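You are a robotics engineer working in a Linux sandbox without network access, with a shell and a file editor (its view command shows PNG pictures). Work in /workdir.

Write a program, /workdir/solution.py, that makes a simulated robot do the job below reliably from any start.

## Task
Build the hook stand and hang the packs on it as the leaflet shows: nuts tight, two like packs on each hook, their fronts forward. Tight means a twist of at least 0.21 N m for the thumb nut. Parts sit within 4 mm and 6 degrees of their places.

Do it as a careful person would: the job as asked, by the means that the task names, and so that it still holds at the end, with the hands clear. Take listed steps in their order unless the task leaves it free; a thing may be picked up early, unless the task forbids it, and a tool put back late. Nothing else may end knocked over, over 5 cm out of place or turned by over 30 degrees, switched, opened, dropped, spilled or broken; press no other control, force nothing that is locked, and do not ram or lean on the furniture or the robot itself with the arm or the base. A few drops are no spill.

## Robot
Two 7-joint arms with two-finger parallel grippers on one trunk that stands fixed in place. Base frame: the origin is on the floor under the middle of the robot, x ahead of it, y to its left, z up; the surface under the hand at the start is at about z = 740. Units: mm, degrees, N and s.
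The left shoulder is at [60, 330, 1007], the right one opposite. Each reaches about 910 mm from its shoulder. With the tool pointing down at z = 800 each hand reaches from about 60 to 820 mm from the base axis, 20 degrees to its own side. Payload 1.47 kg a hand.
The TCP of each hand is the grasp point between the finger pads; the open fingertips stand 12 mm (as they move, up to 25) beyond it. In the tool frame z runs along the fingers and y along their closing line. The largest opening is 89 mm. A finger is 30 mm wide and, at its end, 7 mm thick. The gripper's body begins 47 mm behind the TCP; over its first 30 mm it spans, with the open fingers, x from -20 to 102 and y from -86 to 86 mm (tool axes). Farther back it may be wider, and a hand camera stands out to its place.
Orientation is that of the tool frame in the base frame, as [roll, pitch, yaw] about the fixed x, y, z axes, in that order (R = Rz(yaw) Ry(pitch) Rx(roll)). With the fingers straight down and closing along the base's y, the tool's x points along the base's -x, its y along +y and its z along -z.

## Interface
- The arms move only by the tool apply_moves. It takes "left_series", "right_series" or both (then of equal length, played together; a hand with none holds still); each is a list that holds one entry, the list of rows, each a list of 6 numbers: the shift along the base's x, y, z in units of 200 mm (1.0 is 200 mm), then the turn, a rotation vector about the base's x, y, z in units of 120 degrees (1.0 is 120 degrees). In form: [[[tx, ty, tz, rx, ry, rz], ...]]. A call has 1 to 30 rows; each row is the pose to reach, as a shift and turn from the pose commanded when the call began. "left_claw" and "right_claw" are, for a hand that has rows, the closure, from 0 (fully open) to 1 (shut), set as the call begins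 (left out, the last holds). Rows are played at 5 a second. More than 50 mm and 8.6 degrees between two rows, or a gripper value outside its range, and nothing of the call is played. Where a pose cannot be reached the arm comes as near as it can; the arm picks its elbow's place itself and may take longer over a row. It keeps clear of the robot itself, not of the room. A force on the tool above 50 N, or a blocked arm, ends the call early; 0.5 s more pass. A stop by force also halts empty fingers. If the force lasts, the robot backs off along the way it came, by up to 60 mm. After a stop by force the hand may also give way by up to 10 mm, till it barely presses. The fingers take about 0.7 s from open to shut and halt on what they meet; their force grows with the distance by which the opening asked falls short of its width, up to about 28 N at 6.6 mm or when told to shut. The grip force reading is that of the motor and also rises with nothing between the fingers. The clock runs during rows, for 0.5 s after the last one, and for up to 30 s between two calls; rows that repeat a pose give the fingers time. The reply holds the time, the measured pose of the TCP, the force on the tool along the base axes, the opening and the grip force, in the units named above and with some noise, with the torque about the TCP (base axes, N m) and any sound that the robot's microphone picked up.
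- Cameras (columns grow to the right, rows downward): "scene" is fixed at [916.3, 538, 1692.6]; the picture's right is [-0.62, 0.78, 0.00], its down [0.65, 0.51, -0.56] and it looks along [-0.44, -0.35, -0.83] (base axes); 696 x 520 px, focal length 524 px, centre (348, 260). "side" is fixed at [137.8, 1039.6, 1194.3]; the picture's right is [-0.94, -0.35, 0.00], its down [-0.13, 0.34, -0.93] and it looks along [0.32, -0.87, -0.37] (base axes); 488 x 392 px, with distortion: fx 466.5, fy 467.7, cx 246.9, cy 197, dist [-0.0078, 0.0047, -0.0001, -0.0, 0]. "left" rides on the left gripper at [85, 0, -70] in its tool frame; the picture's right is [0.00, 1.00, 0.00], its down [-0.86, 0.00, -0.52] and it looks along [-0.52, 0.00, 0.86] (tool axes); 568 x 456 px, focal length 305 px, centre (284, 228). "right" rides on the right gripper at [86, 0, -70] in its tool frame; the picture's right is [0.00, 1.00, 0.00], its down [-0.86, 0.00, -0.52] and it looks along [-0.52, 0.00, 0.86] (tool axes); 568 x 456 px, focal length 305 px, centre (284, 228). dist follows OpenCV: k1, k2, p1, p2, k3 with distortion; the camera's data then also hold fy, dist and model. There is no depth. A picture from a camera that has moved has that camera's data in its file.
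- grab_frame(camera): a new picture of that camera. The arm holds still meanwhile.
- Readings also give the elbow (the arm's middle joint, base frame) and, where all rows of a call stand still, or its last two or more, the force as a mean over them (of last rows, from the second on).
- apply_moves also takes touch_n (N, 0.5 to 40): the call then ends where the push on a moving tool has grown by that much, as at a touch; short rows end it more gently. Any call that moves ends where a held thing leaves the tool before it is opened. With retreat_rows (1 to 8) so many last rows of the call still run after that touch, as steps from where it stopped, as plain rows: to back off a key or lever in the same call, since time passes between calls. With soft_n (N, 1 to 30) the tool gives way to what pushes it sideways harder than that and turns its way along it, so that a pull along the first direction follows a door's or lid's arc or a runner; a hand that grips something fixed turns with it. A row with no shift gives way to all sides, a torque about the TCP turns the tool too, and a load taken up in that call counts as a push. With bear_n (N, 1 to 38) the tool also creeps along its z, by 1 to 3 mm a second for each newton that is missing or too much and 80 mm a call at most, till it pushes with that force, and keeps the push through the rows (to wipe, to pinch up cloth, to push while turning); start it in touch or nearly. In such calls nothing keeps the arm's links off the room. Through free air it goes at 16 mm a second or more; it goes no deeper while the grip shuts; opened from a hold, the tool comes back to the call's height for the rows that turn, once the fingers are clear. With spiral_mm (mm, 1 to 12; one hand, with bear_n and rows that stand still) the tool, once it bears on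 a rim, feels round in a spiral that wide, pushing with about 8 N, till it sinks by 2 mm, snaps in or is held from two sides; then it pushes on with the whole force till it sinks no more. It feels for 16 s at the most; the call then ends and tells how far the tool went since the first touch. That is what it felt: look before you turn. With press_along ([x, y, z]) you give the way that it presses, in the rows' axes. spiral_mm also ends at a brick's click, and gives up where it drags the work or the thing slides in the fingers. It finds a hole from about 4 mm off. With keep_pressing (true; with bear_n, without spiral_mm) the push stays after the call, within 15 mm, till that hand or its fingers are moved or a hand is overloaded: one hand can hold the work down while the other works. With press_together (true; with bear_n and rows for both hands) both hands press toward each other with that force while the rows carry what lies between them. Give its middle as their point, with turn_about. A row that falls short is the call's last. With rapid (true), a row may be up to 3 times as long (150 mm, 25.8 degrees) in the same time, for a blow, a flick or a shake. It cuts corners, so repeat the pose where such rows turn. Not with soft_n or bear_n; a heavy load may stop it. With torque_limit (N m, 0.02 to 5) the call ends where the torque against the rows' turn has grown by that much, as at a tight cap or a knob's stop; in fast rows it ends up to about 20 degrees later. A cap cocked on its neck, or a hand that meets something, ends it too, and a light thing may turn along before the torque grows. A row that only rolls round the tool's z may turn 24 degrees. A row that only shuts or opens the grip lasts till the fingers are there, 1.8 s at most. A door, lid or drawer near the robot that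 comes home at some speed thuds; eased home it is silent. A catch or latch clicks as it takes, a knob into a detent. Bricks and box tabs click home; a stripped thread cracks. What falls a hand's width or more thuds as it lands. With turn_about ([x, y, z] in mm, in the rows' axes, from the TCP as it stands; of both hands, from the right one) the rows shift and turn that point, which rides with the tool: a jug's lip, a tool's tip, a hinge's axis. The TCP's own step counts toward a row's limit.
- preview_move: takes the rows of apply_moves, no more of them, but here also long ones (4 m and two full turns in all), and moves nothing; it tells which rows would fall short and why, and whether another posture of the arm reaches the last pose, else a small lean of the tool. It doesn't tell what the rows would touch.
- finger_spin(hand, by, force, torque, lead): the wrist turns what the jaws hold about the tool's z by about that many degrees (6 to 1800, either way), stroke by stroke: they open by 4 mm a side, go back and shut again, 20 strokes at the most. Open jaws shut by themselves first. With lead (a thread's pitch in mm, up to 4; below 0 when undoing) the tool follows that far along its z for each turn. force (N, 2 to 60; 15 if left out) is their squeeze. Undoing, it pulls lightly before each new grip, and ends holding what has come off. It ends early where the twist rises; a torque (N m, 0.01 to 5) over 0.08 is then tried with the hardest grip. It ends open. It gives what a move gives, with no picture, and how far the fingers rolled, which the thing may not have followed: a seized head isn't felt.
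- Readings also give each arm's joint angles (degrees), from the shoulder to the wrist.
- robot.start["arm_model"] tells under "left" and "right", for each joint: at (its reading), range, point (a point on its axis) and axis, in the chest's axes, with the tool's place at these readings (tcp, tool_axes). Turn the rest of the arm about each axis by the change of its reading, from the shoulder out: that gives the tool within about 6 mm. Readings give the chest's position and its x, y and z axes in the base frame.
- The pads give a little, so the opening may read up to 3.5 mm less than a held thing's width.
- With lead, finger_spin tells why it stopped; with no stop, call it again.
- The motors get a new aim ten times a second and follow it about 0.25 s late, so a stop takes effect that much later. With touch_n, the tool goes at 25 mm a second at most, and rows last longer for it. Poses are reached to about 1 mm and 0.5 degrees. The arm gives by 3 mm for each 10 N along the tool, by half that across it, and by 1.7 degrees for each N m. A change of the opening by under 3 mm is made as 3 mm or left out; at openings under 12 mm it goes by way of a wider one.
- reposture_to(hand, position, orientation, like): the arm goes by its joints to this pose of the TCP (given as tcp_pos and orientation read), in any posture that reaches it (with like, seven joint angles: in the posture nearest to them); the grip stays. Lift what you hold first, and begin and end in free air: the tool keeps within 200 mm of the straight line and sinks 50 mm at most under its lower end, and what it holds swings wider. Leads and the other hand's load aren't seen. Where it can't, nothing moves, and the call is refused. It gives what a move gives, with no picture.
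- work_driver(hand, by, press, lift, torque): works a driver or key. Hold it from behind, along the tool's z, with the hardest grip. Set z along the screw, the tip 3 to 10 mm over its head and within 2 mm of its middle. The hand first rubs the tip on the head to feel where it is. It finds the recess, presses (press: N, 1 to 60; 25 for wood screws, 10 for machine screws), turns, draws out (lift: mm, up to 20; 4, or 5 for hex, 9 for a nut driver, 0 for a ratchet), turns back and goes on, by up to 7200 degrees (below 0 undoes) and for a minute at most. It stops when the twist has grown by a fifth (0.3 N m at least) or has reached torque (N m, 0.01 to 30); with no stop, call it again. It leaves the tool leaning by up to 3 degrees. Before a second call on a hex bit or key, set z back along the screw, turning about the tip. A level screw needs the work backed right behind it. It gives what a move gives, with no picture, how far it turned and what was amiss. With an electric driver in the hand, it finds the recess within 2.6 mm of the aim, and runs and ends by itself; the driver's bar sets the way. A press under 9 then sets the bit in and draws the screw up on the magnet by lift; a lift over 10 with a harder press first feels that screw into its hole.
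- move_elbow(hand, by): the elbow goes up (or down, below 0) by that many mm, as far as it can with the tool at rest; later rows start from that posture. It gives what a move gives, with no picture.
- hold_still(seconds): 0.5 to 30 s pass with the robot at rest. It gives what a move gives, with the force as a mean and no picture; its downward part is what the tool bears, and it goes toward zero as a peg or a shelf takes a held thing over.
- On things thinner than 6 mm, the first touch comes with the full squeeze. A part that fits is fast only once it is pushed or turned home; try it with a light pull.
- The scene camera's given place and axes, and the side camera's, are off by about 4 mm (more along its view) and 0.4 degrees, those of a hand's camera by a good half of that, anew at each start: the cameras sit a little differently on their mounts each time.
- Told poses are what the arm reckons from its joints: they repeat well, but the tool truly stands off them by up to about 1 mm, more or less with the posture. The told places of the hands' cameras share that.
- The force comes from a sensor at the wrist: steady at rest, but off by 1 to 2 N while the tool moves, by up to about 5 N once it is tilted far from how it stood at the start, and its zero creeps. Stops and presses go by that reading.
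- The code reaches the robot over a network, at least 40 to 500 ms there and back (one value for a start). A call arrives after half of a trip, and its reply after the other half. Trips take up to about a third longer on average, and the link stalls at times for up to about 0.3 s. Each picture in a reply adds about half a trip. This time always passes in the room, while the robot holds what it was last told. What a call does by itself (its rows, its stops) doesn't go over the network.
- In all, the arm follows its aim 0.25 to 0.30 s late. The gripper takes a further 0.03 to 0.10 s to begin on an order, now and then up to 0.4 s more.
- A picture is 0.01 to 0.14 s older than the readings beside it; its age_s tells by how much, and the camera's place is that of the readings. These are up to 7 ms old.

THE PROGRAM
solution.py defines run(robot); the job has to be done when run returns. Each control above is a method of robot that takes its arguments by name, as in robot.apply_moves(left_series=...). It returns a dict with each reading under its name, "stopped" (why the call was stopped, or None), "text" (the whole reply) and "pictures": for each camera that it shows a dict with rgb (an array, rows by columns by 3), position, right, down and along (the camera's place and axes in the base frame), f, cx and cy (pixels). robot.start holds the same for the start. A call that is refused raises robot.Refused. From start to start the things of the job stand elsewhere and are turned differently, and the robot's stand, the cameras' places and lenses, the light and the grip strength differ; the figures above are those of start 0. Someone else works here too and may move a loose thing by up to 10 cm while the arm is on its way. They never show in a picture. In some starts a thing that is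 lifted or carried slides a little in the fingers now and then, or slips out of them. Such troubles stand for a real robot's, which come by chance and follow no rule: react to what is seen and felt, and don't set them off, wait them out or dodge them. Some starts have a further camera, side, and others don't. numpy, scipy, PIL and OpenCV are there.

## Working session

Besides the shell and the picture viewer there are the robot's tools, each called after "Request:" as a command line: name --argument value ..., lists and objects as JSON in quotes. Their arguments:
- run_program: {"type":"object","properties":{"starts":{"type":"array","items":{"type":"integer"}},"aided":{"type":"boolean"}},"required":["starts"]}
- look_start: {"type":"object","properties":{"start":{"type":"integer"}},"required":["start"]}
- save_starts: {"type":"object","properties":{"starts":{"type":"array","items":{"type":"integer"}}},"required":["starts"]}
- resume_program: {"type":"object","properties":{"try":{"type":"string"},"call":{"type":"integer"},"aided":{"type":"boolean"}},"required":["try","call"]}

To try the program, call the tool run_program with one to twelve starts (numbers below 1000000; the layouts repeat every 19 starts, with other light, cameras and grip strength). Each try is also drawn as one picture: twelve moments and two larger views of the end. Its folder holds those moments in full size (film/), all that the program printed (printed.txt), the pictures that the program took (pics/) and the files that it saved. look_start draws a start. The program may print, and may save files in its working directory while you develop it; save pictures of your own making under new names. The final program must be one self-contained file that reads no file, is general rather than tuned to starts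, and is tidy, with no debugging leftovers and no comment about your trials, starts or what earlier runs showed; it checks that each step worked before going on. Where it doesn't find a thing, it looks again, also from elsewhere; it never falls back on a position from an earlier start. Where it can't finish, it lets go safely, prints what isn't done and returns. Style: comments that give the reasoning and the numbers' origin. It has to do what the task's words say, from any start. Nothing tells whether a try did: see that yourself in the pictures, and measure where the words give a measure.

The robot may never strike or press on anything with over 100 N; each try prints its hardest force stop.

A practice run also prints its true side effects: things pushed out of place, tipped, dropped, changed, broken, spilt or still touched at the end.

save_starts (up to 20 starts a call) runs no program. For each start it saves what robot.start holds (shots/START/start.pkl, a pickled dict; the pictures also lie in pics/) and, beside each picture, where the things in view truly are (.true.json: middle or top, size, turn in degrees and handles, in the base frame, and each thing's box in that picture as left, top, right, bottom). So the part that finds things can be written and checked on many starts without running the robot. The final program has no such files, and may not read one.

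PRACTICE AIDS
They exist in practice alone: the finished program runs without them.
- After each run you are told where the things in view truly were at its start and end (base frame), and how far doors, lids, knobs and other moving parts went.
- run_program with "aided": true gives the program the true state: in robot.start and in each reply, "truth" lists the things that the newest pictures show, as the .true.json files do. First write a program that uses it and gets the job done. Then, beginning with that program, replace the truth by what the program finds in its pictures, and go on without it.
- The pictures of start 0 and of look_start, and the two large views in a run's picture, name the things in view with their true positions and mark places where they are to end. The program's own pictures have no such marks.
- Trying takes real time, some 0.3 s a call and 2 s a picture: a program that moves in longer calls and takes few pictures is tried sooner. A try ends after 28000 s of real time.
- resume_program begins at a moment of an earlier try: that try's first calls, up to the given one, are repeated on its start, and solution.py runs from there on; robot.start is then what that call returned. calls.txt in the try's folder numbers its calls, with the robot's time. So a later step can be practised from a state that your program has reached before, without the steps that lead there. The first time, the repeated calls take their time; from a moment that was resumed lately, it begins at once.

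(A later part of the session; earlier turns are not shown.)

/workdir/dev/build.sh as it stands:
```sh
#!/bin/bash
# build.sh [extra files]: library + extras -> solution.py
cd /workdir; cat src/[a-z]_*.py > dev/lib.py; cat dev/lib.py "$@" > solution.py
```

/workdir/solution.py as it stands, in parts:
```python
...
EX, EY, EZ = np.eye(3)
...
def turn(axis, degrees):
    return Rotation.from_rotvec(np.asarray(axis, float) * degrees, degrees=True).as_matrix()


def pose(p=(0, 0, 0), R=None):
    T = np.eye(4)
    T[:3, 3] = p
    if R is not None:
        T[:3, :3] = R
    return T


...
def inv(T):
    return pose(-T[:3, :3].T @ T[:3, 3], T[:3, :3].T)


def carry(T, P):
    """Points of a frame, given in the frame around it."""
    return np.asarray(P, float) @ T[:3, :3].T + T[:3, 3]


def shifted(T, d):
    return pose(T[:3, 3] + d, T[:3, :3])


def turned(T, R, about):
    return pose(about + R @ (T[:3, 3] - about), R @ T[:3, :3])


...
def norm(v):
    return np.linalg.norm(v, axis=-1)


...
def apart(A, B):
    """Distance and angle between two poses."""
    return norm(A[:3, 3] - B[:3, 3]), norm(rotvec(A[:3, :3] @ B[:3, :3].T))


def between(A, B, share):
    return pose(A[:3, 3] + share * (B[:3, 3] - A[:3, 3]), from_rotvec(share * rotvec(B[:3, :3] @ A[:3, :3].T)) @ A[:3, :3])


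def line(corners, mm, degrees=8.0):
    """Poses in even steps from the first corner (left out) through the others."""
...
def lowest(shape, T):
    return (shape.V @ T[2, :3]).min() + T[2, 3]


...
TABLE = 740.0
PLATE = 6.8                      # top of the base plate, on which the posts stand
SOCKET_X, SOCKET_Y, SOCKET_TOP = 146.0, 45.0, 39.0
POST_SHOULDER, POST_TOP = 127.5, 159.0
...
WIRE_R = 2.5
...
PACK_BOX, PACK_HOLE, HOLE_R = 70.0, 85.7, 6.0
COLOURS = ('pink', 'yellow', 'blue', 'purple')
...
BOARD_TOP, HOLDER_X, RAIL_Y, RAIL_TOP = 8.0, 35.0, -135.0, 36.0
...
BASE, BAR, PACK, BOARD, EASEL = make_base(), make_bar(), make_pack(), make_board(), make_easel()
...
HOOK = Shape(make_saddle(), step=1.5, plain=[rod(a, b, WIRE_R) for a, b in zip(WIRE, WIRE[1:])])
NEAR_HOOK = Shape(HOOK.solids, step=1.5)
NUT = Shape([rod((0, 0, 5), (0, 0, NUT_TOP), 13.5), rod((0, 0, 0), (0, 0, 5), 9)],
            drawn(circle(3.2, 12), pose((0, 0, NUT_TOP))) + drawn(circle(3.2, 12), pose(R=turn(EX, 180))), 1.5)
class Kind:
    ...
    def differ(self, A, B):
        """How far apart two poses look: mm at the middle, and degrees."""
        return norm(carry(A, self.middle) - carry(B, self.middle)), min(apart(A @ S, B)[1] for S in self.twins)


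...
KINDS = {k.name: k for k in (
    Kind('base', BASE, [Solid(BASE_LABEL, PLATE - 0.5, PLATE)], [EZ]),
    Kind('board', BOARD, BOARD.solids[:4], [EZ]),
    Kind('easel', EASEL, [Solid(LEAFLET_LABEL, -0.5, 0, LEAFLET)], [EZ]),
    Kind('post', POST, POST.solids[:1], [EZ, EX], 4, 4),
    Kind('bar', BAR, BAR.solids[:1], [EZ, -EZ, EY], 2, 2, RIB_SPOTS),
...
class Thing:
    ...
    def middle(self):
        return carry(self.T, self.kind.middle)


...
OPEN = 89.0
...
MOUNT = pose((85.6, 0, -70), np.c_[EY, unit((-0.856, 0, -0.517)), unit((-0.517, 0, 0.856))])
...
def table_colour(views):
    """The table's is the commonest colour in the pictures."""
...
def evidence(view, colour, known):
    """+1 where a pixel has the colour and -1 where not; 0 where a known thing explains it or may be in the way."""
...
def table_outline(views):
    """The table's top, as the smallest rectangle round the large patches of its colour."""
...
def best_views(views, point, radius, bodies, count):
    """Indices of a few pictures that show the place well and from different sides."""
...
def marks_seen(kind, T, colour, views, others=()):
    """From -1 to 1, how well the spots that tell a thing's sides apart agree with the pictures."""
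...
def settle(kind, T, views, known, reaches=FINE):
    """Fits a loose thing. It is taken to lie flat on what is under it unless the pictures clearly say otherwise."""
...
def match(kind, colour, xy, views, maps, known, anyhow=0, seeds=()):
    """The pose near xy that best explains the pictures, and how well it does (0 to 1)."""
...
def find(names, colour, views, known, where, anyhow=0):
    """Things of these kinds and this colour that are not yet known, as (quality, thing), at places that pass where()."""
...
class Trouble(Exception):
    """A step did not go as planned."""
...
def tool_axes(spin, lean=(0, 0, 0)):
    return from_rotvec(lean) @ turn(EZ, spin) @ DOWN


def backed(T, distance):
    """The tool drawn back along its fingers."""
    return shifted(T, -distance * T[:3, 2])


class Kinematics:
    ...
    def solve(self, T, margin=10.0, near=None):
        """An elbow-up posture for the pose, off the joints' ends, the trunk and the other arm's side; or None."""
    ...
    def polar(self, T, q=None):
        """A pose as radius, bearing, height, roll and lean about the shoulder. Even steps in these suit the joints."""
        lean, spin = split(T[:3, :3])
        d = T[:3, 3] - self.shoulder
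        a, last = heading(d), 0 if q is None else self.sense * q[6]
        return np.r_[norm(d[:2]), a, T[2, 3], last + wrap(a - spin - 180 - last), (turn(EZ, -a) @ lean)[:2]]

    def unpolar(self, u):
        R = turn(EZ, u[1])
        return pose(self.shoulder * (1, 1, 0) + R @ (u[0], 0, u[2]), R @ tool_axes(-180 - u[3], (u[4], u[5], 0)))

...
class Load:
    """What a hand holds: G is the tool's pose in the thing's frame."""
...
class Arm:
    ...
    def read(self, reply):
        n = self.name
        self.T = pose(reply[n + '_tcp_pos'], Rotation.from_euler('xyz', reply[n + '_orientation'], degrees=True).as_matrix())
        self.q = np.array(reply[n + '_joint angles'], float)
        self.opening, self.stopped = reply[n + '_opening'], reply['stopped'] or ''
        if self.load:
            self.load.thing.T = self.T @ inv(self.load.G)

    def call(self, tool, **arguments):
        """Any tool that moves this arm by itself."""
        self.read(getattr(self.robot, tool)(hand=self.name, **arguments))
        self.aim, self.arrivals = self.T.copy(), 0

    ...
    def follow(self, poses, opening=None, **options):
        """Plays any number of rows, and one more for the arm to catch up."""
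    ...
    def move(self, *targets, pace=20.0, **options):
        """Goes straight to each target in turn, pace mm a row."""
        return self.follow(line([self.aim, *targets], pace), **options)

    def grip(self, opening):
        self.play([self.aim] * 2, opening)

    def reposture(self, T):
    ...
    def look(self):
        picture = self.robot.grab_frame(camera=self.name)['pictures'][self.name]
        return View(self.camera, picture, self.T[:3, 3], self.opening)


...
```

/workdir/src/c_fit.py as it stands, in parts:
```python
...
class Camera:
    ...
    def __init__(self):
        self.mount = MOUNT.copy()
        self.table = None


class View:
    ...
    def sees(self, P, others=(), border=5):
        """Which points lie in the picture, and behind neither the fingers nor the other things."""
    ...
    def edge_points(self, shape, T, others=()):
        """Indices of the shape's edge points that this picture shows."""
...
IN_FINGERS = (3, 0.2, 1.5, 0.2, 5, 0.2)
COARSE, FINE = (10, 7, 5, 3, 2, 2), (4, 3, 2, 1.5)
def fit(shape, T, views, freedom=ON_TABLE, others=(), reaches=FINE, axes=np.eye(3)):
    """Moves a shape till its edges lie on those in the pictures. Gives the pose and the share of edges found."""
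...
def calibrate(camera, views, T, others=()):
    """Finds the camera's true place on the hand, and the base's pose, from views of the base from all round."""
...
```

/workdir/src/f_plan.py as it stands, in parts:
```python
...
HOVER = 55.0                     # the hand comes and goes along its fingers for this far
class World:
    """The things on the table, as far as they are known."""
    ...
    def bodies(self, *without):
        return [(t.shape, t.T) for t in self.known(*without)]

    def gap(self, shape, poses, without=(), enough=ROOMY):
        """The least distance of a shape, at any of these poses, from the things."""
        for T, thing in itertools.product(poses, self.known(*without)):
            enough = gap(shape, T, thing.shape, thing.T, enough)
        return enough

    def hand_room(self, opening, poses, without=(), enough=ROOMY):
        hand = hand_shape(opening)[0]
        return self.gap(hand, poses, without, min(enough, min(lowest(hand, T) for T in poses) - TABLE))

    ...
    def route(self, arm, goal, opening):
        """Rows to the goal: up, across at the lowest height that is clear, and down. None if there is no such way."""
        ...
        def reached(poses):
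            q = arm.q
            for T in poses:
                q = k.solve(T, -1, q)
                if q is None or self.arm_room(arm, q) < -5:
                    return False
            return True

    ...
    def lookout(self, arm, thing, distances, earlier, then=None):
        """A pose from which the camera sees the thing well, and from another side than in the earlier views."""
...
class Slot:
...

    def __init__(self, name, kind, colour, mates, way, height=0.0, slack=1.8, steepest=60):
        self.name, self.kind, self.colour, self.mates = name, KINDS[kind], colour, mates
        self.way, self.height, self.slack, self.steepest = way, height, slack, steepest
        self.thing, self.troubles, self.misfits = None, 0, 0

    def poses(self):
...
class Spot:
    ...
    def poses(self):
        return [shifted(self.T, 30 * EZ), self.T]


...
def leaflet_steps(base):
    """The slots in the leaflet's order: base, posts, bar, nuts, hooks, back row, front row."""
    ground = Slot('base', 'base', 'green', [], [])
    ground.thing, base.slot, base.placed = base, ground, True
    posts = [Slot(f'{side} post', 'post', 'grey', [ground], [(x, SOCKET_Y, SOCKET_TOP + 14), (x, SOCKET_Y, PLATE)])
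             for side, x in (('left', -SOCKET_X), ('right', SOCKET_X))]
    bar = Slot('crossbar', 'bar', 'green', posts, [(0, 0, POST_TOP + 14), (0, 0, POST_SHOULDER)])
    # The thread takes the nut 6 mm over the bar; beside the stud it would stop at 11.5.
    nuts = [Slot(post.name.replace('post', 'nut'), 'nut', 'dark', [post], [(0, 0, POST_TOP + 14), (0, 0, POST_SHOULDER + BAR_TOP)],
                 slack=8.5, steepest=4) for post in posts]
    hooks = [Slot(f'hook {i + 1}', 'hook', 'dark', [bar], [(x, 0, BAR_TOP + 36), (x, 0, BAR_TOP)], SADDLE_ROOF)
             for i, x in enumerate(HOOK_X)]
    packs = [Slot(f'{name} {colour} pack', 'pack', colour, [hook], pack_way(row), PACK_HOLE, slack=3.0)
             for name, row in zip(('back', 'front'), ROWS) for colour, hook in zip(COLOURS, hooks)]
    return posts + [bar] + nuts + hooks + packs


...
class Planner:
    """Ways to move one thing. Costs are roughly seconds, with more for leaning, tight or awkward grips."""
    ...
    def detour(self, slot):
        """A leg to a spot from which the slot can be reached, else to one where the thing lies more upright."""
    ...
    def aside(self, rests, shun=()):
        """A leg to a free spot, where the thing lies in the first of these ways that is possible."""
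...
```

```bash
cd /workdir && cat > src/g_scout.py <<'E'


# ---------------------------------------------------------------- getting about, and keeping track of the things

STOCK = {('board', 'wood'): 1, ('base', 'green'): 1, ('bar', 'green'): 1, ('easel', 'green'): 1,
         **{('pack', colour): 2 for colour in COLOURS}, ('hook', 'dark'): 4, ('nut', 'dark'): 2, ('post', 'grey'): 2}
# x, y and spin of the left hand, high over its half of the table; the right one mirrors them.
# The camera looks along the spin, so each place is seen from several sides.
SURVEY = ((330, 170, 0), (560, 170, 10), (650, 350, 80), (400, 370, 90), (670, 370, 180),
          (450, 420, 180), (400, 470, 270), (680, 370, 270), (620, 100, 270), (400, 100, 270))
SURVEY_Z = 1050                  # the easel's top is at 1015
CLOSE, WIDE = (190, 240, 300), (300, 360)
FOUND = 0.22                     # a true match has a quality over 0.3, a false one under 0.2
SEEN = 0.35                      # the share of a shape's edges is over 0.5 where it is, and under 0.3 where not
SEATED = (3, 3, 2, 2, 2, 4)      # how a part may sit off its slot
SETTLED = (1, 1, 1, 0.1, 0.1, 0.4)


def close_shape(thing):
    return NEAR_HOOK if thing.shape is HOOK else thing.shape


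class Scout:
    """Moves one arm at a time, while the other is parked, and keeps the world true to the pictures."""

    def __init__(self, robot):
        self.arms = [Arm(robot, 'left'), Arm(robot, 'right')]
        self.world, self.active, self.lost = World(), None, []

    def wake(self):
        """Brings both arms from any posture into the one that the routes are planned for."""
        for arm in self.arms:
            arm.move(shifted(arm.aim, (min(0, 500 - arm.aim[0, 3]), 0, max(0, 1080 - arm.aim[2, 3]))), pace=45)
        waiting = [arm for arm in self.arms if not arm.reposture(arm.parking)]
        if not all(arm.reposture(arm.parking) for arm in waiting):
            raise Trouble('an arm cannot leave its first posture')

    def park(self):
        if self.active:
            self.go(self.active, self.active.parking, OPEN)
            self.active = None

    def go(self, arm, goal, opening=None):
        if arm is not self.active:
            self.park()
            self.active = arm
        if opening is not None and abs(opening - arm.opening) < 1.5:
            opening = None
        at_once = opening is not None and self.world.hand_room(opening, [arm.aim]) > 6
        for attempt in range(3):
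            rows = self.world.route(arm, goal, max(opening, arm.opening) if at_once else arm.opening)
            if rows and arm.follow(rows, opening if at_once else None):
                break
            if rows and arm.stopped:
                raise Trouble(f'the {arm.name} arm met something on its way')
            if attempt == 2 or arm.joints.solve(goal, 4) is None:
                raise Trouble(f'the {arm.name} arm finds no way')
            if attempt == 1 or not rows:
                self.unwind(arm)
        if opening is not None and not at_once:
            arm.grip(opening)

    def unwind(self, arm):
        """Rises into free air and takes the usual posture again."""
        u = arm.joints.polar(arm.aim, arm.q)
        arm.move(backed(arm.aim, 40), shifted(backed(arm.aim, 40), 40 * EZ), pace=5, touch_n=10)
        for z in (1000, 1140):
            u[[0, 2]] = np.clip(u[0] - 60, 350, 600), max(z, arm.aim[2, 3])
            arm.move(pose(arm.joints.unpolar(u)[:3, 3], arm.aim[:3, :3]), pace=30)
        arm.reposture(arm.joints.unpolar(np.r_[420, u[1:3], np.clip(u[3], -120, 120), 0, 0]))

    def look_at(self, arm, thing, distances=CLOSE, count=2, then=None):
        views = []
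        for i in range(count):
            T = self.world.lookout(arm, thing, distances, views, then if i == count - 1 else None)
            if T is None:
                raise Trouble(f'the {arm.name} arm cannot look at the {thing}')
            self.go(arm, T, None if arm.load else OPEN)
            views.append(arm.look())
        return views

    # ---- finding

    def survey(self, offset=0):
        """Pictures of the whole table. A later survey takes them from other places."""
        views = []
        for arm in sorted(self.arms, key=lambda a: a is not self.active):
            for x, y, spin in SURVEY:
                T = pose((x - offset, arm.side * (y + offset), SURVEY_Z), tool_axes(arm.side * (spin - offset / 2)))
                if arm.joints.solve(T, 6) is not None:
                    self.go(arm, T, OPEN)
                    views.append(arm.look())
            if arm.camera.table is None:
                arm.camera.table = table_colour([v for v in views if v.camera is arm.camera])
        if self.world.table is None:
            self.world.table = table_outline(views)
        return views

    def all(self, name):
        return [t for t in self.world.things if t.kind.name == name]

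    def missing(self, name, colour):
        return STOCK[name, colour] - sum(t.colour == colour for t in self.all(name))

    def take_stock(self, views, anyhow=0):
        """Seeks whatever is missing in these pictures."""
        table, things = self.world.table, self.world.things
        for name, colour in STOCK:
            if self.missing(name, colour) == 0:
                continue
            # Hooks and nuts have one colour, so each dark place is tried as both.
            names = ['hook', 'nut'] if colour == 'dark' else [name]
            for quality, thing in find(names, colour, views, list(things), lambda xy: table.distance(np.r_[xy, 0]) < 0, anyhow):
                new = all(norm(t.middle - thing.middle) > 16 for t in things if t.kind.loose)
                if quality > FOUND and new and table.distance(thing.middle) < -8 and self.missing(thing.kind.name, colour):
                    things.append(thing)
                    if name == 'board':
                        things += [Thing(KINDS['post'], 'grey', thing.T @ pose((x, 0, BOARD_TOP))) for x in (-HOLDER_X, HOLDER_X)]
        self.lost = [t for t in self.lost if self.missing(t.kind.name, t.colour)]

    def lose(self, thing):
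        print(f'The {thing} is not where it was.')
        self.world.things.remove(thing)
        self.lost.append(thing)
        if thing.slot:
            thing.slot.thing = None

    def search(self, thing):
        """Looks round where a lost thing was last: twice from nearby, then over the whole table."""
        arm = self.active or self.arms[0]
        if self.world.lookout(arm, thing, WIDE, []) is None:
            arm = self.other(arm)
        for distances, count in ((WIDE, 3), (CLOSE[1:], 3)):
            views = self.look_at(arm, thing, distances, count)
            self.watch(views)
            self.take_stock(views, 300)
            if thing not in self.lost:
                return
        self.take_stock(self.survey(30), 300)
        self.lost = [t for t in self.lost if t is not thing]

    def other(self, arm):
        return self.arms[arm is self.arms[0]]

    def watch(self, views, *without):
        """Checks the loose things that the pictures show well. Tells whether they all are where they were."""
        gone = []
        for thing in self.world.known(*without):
            if thing.kind.loose and not thing.slot:
                others, P = self.world.bodies(thing), carry(thing.T, thing.shape.hull[::20])
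                good = [v for v in views if norm(v.origin - thing.middle) < 330 and v.sees(P, others, 15).mean() > 0.7]
                if good and fit(thing.shape, thing.T, good, SEATED, others, COARSE[2:])[1] < 0.7 * SEEN:
                    gone.append(thing)
        for thing in gone:
            self.lose(thing)
        return not gone

    # ---- measuring

    def tune(self, arm, earlier):
        """Calibrates an arm's camera on the base, and corrects what was found with it."""
        base, earlier = self.all('base')[0], [v for v in earlier if v.camera is arm.camera]
        views, others = self.look_at(arm, base, (250, 300), 4), self.world.bodies(base)
        self.locate(base, views)
        views += [v for v in earlier if len(v.edge_points(BASE, base.T, others)) > 80]
        base.T, share = calibrate(arm.camera, views, base.T, others)
        if share < 0.55:
            arm.camera.mount = MOUNT.copy()
            raise Trouble(f'the {arm.name} camera could not be calibrated')
        base.seen_by, arm.camera.tuned = arm, True

    def refit(self, thing, views):
        views = [views[i] for i in best_views(views, thing.middle, thing.kind.radius, self.world.bodies(thing), 6)]
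        if views:
            T, share = settle(thing.kind, thing.T, views, self.world.known(thing), COARSE[2:])
            thing.T = T if share > SEEN else thing.T

    def locate(self, thing, views):
        """Finds a thing that is on the table in close pictures, however it has been turned."""
        known = self.world.known(thing)
        maps = [evidence(v, thing.colour, known) for v in views]
        for anyhow in (0, 300) if thing.kind.loose else (0,):
            T, quality = match(thing.kind, thing.colour, thing.middle[:2], views, maps, known, anyhow, [thing.T])
            if quality > 1.8 * FOUND:
                break
        if quality < FOUND:
            self.lose(thing)
            raise Trouble(f'the {thing} has to be sought')
        if thing.shape is BASE and max(apart(T, thing.T)) > 2:
            # What is built on the base has gone along with it.
            for part in self.world.known(thing):
                if part.slot:
                    part.T, part.seen_by = T @ inv(thing.T) @ part.T, None
        thing.T = T

    def examine(self, arm, thing, then=None):
        """Measures a thing from close by with the arm that is to work on it."""
        large = thing.shape in (BASE, BAR)
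        views = self.look_at(arm, thing, (240, 300) if large else CLOSE, then=then)
        if thing.slot and thing.kind.loose:
            self.judge(thing.slot, views)
        else:
            self.locate(thing, views)
        thing.seen_by, thing.views = arm, views
        self.watch(views, thing)

    def remeasure(self, thing, views):
        """Corrects a part that has been measured before. Tells whether nothing speaks against its being there."""
        shape, others = close_shape(thing), self.world.bodies(thing)
        if sum(len(v.edge_points(shape, thing.T, others)) for v in views) < 30:
            return True
        T, share = fit(shape, thing.T, views, SETTLED if thing.slot else (2, 2, 0.3, 0.3, 0.3, 2), others, COARSE[2:])
        there = share > SEEN and thing.kind.differ(T, thing.T)[0] < 3.5
        thing.T = T if there else thing.T
        return there

    def judge(self, slot, views, strict=True):
        """Measures the part in a slot, and decides whether it sits as it should."""
        thing = slot.thing
        for mate in slot.mates:
            self.remeasure(mate.thing, views)
        want, others = slot.poses()[-1], self.world.bodies(thing)
        T, share = fit(close_shape(thing), thing.T, views, SEATED, others, COARSE[2:])
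        if share < 1.6 * SEEN:
            # It may be anywhere on its way in, and turned.
            seeds = [P @ pose(R=turn(EZ, a)) for P in line(slot.poses()[::-1], 5) + [want] for a in (0, -12, 12, -28, 28)]
            best = max((fit(close_shape(thing), S, views, SEATED, others) for S in seeds), key=lambda f: f[1])
            T, share = best if best[1] > share + 0.1 else (T, share)
        if share < SEEN:
            self.lose(thing)
            raise Trouble(f'the {slot.name} is not to be seen in its place')
        if thing.shape is PACK and marks_seen(thing.kind, T, thing.colour, views, others) < -0.4:
            T = T @ pose(R=turn(EZ, 180))
        thing.T = T = min((T @ S for S in thing.kind.alike), key=lambda S: apart(S, want)[1])
        off, twist = norm(carry(T, thing.kind.middle) - carry(want, thing.kind.middle)), apart(T, want)[1]
        # The task allows 4 mm and 6 degrees; a new part must leave some of that for the measuring.
        thing.placed = (off < 3 and twist < 4.5) if strict and slot.misfits < 2 else (off < 4 and twist < 6)
        print(f'The {slot.name} sits {off:.1f} mm and {twist:.1f} degrees off its place.')
E
cat > src/h_build.py <<'E'


# ---------------------------------------------------------------- the job

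TIGHT = 0.3                      # N m; the task asks for 0.21, and the wrist's reading is not exact
SQUEEZE = 8.0                    # asking for 6.6 mm less than a thing's width gives the full grip
PATIENCE = 12                    # setbacks at one slot before giving up


class Builder(Scout):
    def __init__(self, robot):
        super().__init__(robot)
        self.slots, self.failures, self.tight = [], [], set()

    # ---- choosing

    def planner(self, thing, mates=()):
        """Changing arms takes time, and so does measuring again what the other arm has seen."""
        costs = {arm: 5.0 * (arm is not self.active) + 3.0 * (thing.seen_by is not arm)
                 + 2.0 * any(m.thing.seen_by is not arm for m in mates) for arm in self.arms}
        return Planner(self.world, thing, costs, self.failures)

    def choose(self, slot):
        """The next leg toward filling a slot."""
        things = [slot.thing] if slot.thing else [t for t in self.all(slot.kind.name) if t.colour == slot.colour and not t.slot]
        # What lies on the base goes first, while it can still be reached.
        base = self.all('base')[0]
        first = [t for t in things if gap(t.shape, t.T, BASE, base.T, 5) < 5]
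        for group in (first, [t for t in things if t not in first]):
            planners = [self.planner(t, slot.mates) for t in sorted(group, key=lambda t: t.seen_by is None)]
            legs = [leg for leg in (p.leg(p.thing.T, slot) for p in planners) if leg]
            leg = min(legs, key=lambda leg: leg.cost) if legs else next(filter(None, (p.detour(slot) for p in planners)), None)
            if leg:
                return leg
        # Something loose may be in the way, of the slot or of the part.
        places = [slot.poses()[-1][:3, 3]] + [t.middle for t in things]
        blockers = [(min(t.shape.distance(carry(inv(t.T), places))), t) for t in self.world.known(*things) if t.kind.loose and not t.slot]
        for distance, thing in sorted(blockers, key=lambda b: b[0]):
            leg = distance < 130 and self.planner(thing).aside(thing.kind.rests, places)
            if leg:
                return leg
        for thing in things:
            thing.seen_by = None
        raise Trouble(f'no grip brings a part to the place of the {slot.name}')

    # ---- handling

    def pick(self, leg):
        arm, thing, width = leg.arm, leg.thing, leg.grip.width
        self.go(arm, backed(thing.T @ leg.before @ leg.grip.G, leg.hover), leg.wide)
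        # Things may have been moved while the arm was on its way.
        view = arm.look()
        if not (self.remeasure(thing, [view]) and self.watch([view], thing)):
            thing.seen_by = None
            raise Trouble(f'the {thing} or a neighbour has moved')
        thing.T, thing.seen_by = thing.T @ leg.before, None
        tool = thing.T @ leg.grip.G
        arm.move(backed(tool, 40), tool, pace=5, touch_n=5)
        if apart(arm.T, tool)[0] < 2.5:
            arm.grip(width - SQUEEZE)
        if not -4.5 < arm.opening - width < 2.5:
            arm.grip(leg.wide)
            arm.move(backed(arm.aim, leg.hover), pace=10)
            raise Trouble(f'the fingers did not get hold of the {thing}')
        arm.load = Load(thing, inv(thing.T) @ arm.T, width)
        if thing.slot:
            thing.slot.misfits += 1
            thing.slot.thing = thing.slot = None

    def check_grip(self, arm, view):
        """Measures how the load lies in the fingers. It may have slid between the pads, or swung round them."""
        load, axes = arm.load, view.tool[:3, :3]
        shape, T, pads = close_shape(load.thing), view.tool @ inv(load.G), carry(view.tool, (0, 0, 15))
        best = fit(shape, T, [view], IN_FINGERS, axes=axes)
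        seeds = [shifted(turned(T, turn(axes[:, 1], a), pads), axes @ (x, 0, z))
                 for x, z, a in itertools.product((0, -3.5, 3.5), (0, -3, 3, 7), (0, -6, 6, -14, 14))]
        other = max((fit(shape, S, [view], IN_FINGERS, reaches=COARSE[2:], axes=axes) for S in seeds), key=lambda f: f[1])
        T, share = other if other[1] > best[1] + 0.06 else best
        if share < SEEN:
            raise Trouble(f'the {load.thing} is not seen in the fingers as it was taken')
        load.G, load.thing.T = inv(T) @ view.tool, T

    def insert(self, leg, way, attempt):
        """Feels along the way in. Tells whether the part got to its end; if not, the hand is back at the start."""
        arm, threading = leg.arm, leg.goal.mates and leg.thing.shape is PACK
        # A pack must not push the light stand about. Other parts are aimed 3 mm deep, which presses them home with 5 N.
        ahead = way if threading else way[:-1] + [shifted(way[-1], -3 * EZ)]
        arm.move(*ahead, pace=3.0, touch_n=2.5 + attempt if threading else 7)
        if apart(arm.T, way[-1])[0] < leg.goal.slack:
            return True
        passed = sum(apart(T, way[-1])[0] > apart(arm.T, way[-1])[0] for T in way)
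        arm.move(*way[max(passed, 1) - 1::-1], pace=4)
        return False

    def place(self, leg):
        arm, goal, thing = leg.arm, leg.goal, leg.thing

        def way():
            return [P @ leg.after @ arm.load.G for P in goal.poses()]

        for attempt in range(6):
            if apart(arm.aim, way()[0])[0] > 8 or apart(arm.aim, way()[0])[1] > 4:
                self.go(arm, way()[0])
            view = arm.look()
            self.check_grip(arm, view)
            if self.world.hand_room(leg.grip.width, line(way(), 15), [thing]) < 0.3 or arm.joints.solve(way()[-1], 2) is None:
                raise Trouble(f'the {thing} has slid too far in the fingers')
            if not all([self.remeasure(m.thing, [view]) for m in goal.mates]):
                self.check_stand(arm, goal)
            elif apart(arm.aim, way()[0])[0] < 8:
                # If the aim was not good enough, the next tries go a little round it.
                side = 0.6 * attempt * turn(EZ, 137 * attempt) @ EX if attempt > 1 else 0 * EX
                if self.insert(leg, [shifted(T, side) for T in way()], attempt):
                    return
        raise Trouble(f'the {thing} does not go in')

    def check_stand(self, arm, slot):
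        """The stand may have shifted."""
        for thing in dict.fromkeys(self.all('base') + [m.thing for m in slot.mates]):
            self.examine(arm, thing)

    def let_go(self, leg):
        arm, thing = leg.arm, leg.thing
        # The bent arm would spring forward as the fingers open, so the push is eased first.
        if apart(arm.aim, arm.T)[0] > 1.5:
            arm.move(between(arm.T, arm.aim, 0.25))
        arm.load, thing.T = None, leg.goal.poses()[-1]
        if leg.goal.mates:
            thing.slot, thing.placed, leg.goal.thing = leg.goal, False, thing
        if thing.shape is NUT and leg.goal.mates:
            self.tighten(arm, leg.goal)
        else:
            arm.grip(leg.release)
        arm.move(backed(arm.aim, 15), pace=5)
        arm.move(backed(arm.aim, HOVER - 15), pace=20)

    def tighten(self, arm, slot):
        """Runs the nut down its M6 stud (1 mm a turn); one call gets about two and a half of the six turns done."""
        self.tight.discard(slot)
        for _ in range(7):
            arm.call('finger_spin', by=1800, lead=1.0, torque=TIGHT)
            if 'torque asked for' in arm.stopped:
                self.tight.add(slot)
                return
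            if arm.T[2, 3] < slot.poses()[-1][2, 3] + 18:
                break

    def transfer(self, leg):
        arm, thing, start = leg.arm, leg.thing, leg.thing.T
        nudge = thing.slot is leg.goal and thing.shape is PACK and apart(start, leg.goal.poses()[-1])[1] < 60
        self.failures += [(arm, P @ S @ leg.grip.G) for P, S in ((start, leg.before), (leg.goal.poses()[-1], leg.after))]
        self.pick(leg)
        if nudge:
            # A pack that is on its hook already is only lifted off the wire and moved along it.
            way = [shifted(arm.aim, (HOLE_R - WIRE_R) * EZ)] + [P @ arm.load.G for P in leg.goal.poses()[-2:]]
            arm.move(*way, pace=2.5, touch_n=6)
        else:
            arm.move(*[shifted(arm.aim, d) for d in leg.away], pace=8)
            self.place(leg)
        del self.failures[-2:]
        self.let_go(leg)
        self.examine(arm, thing)

    def lay_down(self, arm):
        """Puts the load on a free spot; where there is none, it is lowered till it touches."""
        thing = arm.load.thing
        leg = self.planner(thing).lay_down(arm)
        if leg:
            self.go(arm, leg.goal.poses()[0] @ leg.after @ arm.load.G)
        arm.move(shifted(arm.aim, (TABLE - 20 - lowest(thing.shape, thing.T)) * EZ), pace=3, touch_n=4)
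        arm.load, thing.seen_by = None, None
        arm.grip(arm.opening + 14)
        arm.move(backed(arm.aim, HOVER), pace=10)

    # ---- the whole

    def prepare(self):
        self.wake()
        views = self.survey()
        self.take_stock(views)
        if any(self.missing(*item) for item in STOCK):
            views += self.survey(30)
            self.take_stock(views, 300)
        if not (self.all('base') and self.all('easel')):
            raise Trouble('the base or the leaflet is not to be found')
        for arm in (self.active, self.other(self.active)):
            self.persist(lambda: arm.camera.tuned or self.tune(arm, views))
        for thing in self.world.known(*self.all('base')):
            self.refit(thing, views)
        self.slots = leaflet_steps(self.all('base')[0])

    def advance(self, slot):
        """One step toward filling a slot: a measurement, or a move of one thing."""
        if not slot.thing and not any(t.colour == slot.colour and not t.slot for t in self.all(slot.kind.name)):
            self.take_stock(self.survey(15 * slot.troubles), 300)
            raise Trouble(f'there was no part for the {slot.name}')
        if slot.thing and slot.thing.seen_by is None:
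            return self.examine(self.active or self.arms[0], slot.thing)
        leg = self.choose(slot)
        for thing in [m.thing for m in leg.goal.mates] + [leg.thing]:
            if thing.seen_by is not leg.arm:
                then = backed(thing.T @ leg.before @ leg.grip.G, leg.hover) if thing is leg.thing else None
                return self.examine(leg.arm, thing, then)
        self.transfer(leg)

    def tidy_up(self):
        """After a setback: empties the hand, and finds what is lost."""
        for arm in self.arms:
            if arm.load:
                self.lay_down(arm)
        while self.lost:
            self.search(self.lost[0])
        base = self.all('base')
        if self.slots and base and not base[0].slot:
            ground = self.slots[0].mates[0]
            old, ground.thing, base[0].slot = ground.last, base[0], ground
            for part in self.world.known(base[0]):
                if part.slot:
                    part.T, part.seen_by = base[0].T @ inv(old) @ part.T, None

    def attempt(self, step):
        """Runs a step. Tells whether it went without trouble."""
        try:
            self.tidy_up()
            step()
            return True
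        except Dropped as trouble:
            print(f'Setback: {trouble}.')
            self.lose(trouble.thing)
        except Trouble as trouble:
            print(f'Setback: {trouble}.')
        return False

    def persist(self, step):
        if not any(self.attempt(step) for _ in range(4)):
            raise Trouble('a step fails again and again')

    def review(self):
        """Looks at the whole stand once more; a later part may have disturbed an earlier one."""
        arm = self.active
        views = self.look_at(arm, self.all('bar')[0], (260, 320), 4)
        for slot in self.slots:
            if slot.thing:
                T, share = fit(close_shape(slot.thing), slot.thing.T, views, SEATED, self.world.bodies(slot.thing), COARSE[2:])
                off, twist = slot.kind.differ(T, slot.thing.T)
                print(f'review {slot.name} {share:.2f} {off:.1f} {twist:.1f}')
                if share < SEEN or off > 2.5 or (twist > 3 and slot.kind.shape is PACK):
                    self.judge(slot, self.look_at(arm, slot.thing), strict=False)

    def open_slots(self):
        return [s for s in self.slots if not (s.thing and s.thing.placed)]

    def build(self):
        for _ in range(3):
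            while self.open_slots():
                slot = self.open_slots()[0]
                slot.steps += 1
                slot.troubles += not self.attempt(lambda: self.advance(slot))
                if slot.troubles > PATIENCE or slot.steps > 6 * PATIENCE:
                    raise Trouble(f'the {slot.name} cannot be put in place')
            if self.attempt(self.review) and not self.open_slots():
                return


def run(robot):
    builder = Builder(robot)
    try:
        builder.prepare()
        builder.build()
    except Trouble as trouble:
        print(f'Stopped: {trouble}.')
    builder.lost = []
    for _ in range(3):
        if builder.attempt(builder.park):
            break
    undone = [s.name for s in builder.open_slots()] if builder.slots else ['everything']
    print('Not done: ' + ', '.join(undone) + '.' if undone else 'The stand is built and all packs hang on it.')
E
python3 - <<'E'
p='/workdir/src/f_plan.py'; s=open(p).read()
s=s.replace("self.thing, self.troubles, self.misfits = None, 0, 0","self.thing, self.steps, self.troubles, self.misfits = None, 0, 0, 0")
s=s.replace("""[(x, SOCKET_Y, SOCKET_TOP + 14), (x, SOCKET_Y, PLATE)])""","""[(x, SOCKET_Y, SOCKET_TOP + 14), (x, SOCKET_Y, PLATE)], slack=10)""")
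s=s.replace("[(0, 0, POST_TOP + 14), (0, 0, POST_SHOULDER)])","[(0, 0, POST_TOP + 14), (0, 0, POST_SHOULDER)], slack=5)")
s=s.replace("height=0.0, slack=1.8","height=0.0, slack=2.5")
open(p,'w').write(s)
p='/workdir/src/c_fit.py'; s=open(p).read()
s=s.replace("        self.mount = MOUNT.copy()\n        self.table = None","        self.mount, self.tuned, self.table = MOUNT.copy(), False, None")
open(p,'w').write(s)
E
dev/build.sh; python3 -c "
import sys; sys.path.insert(0,'dev'); import lib"; wc -l solution.py
```

```text
1951 solution.py
```

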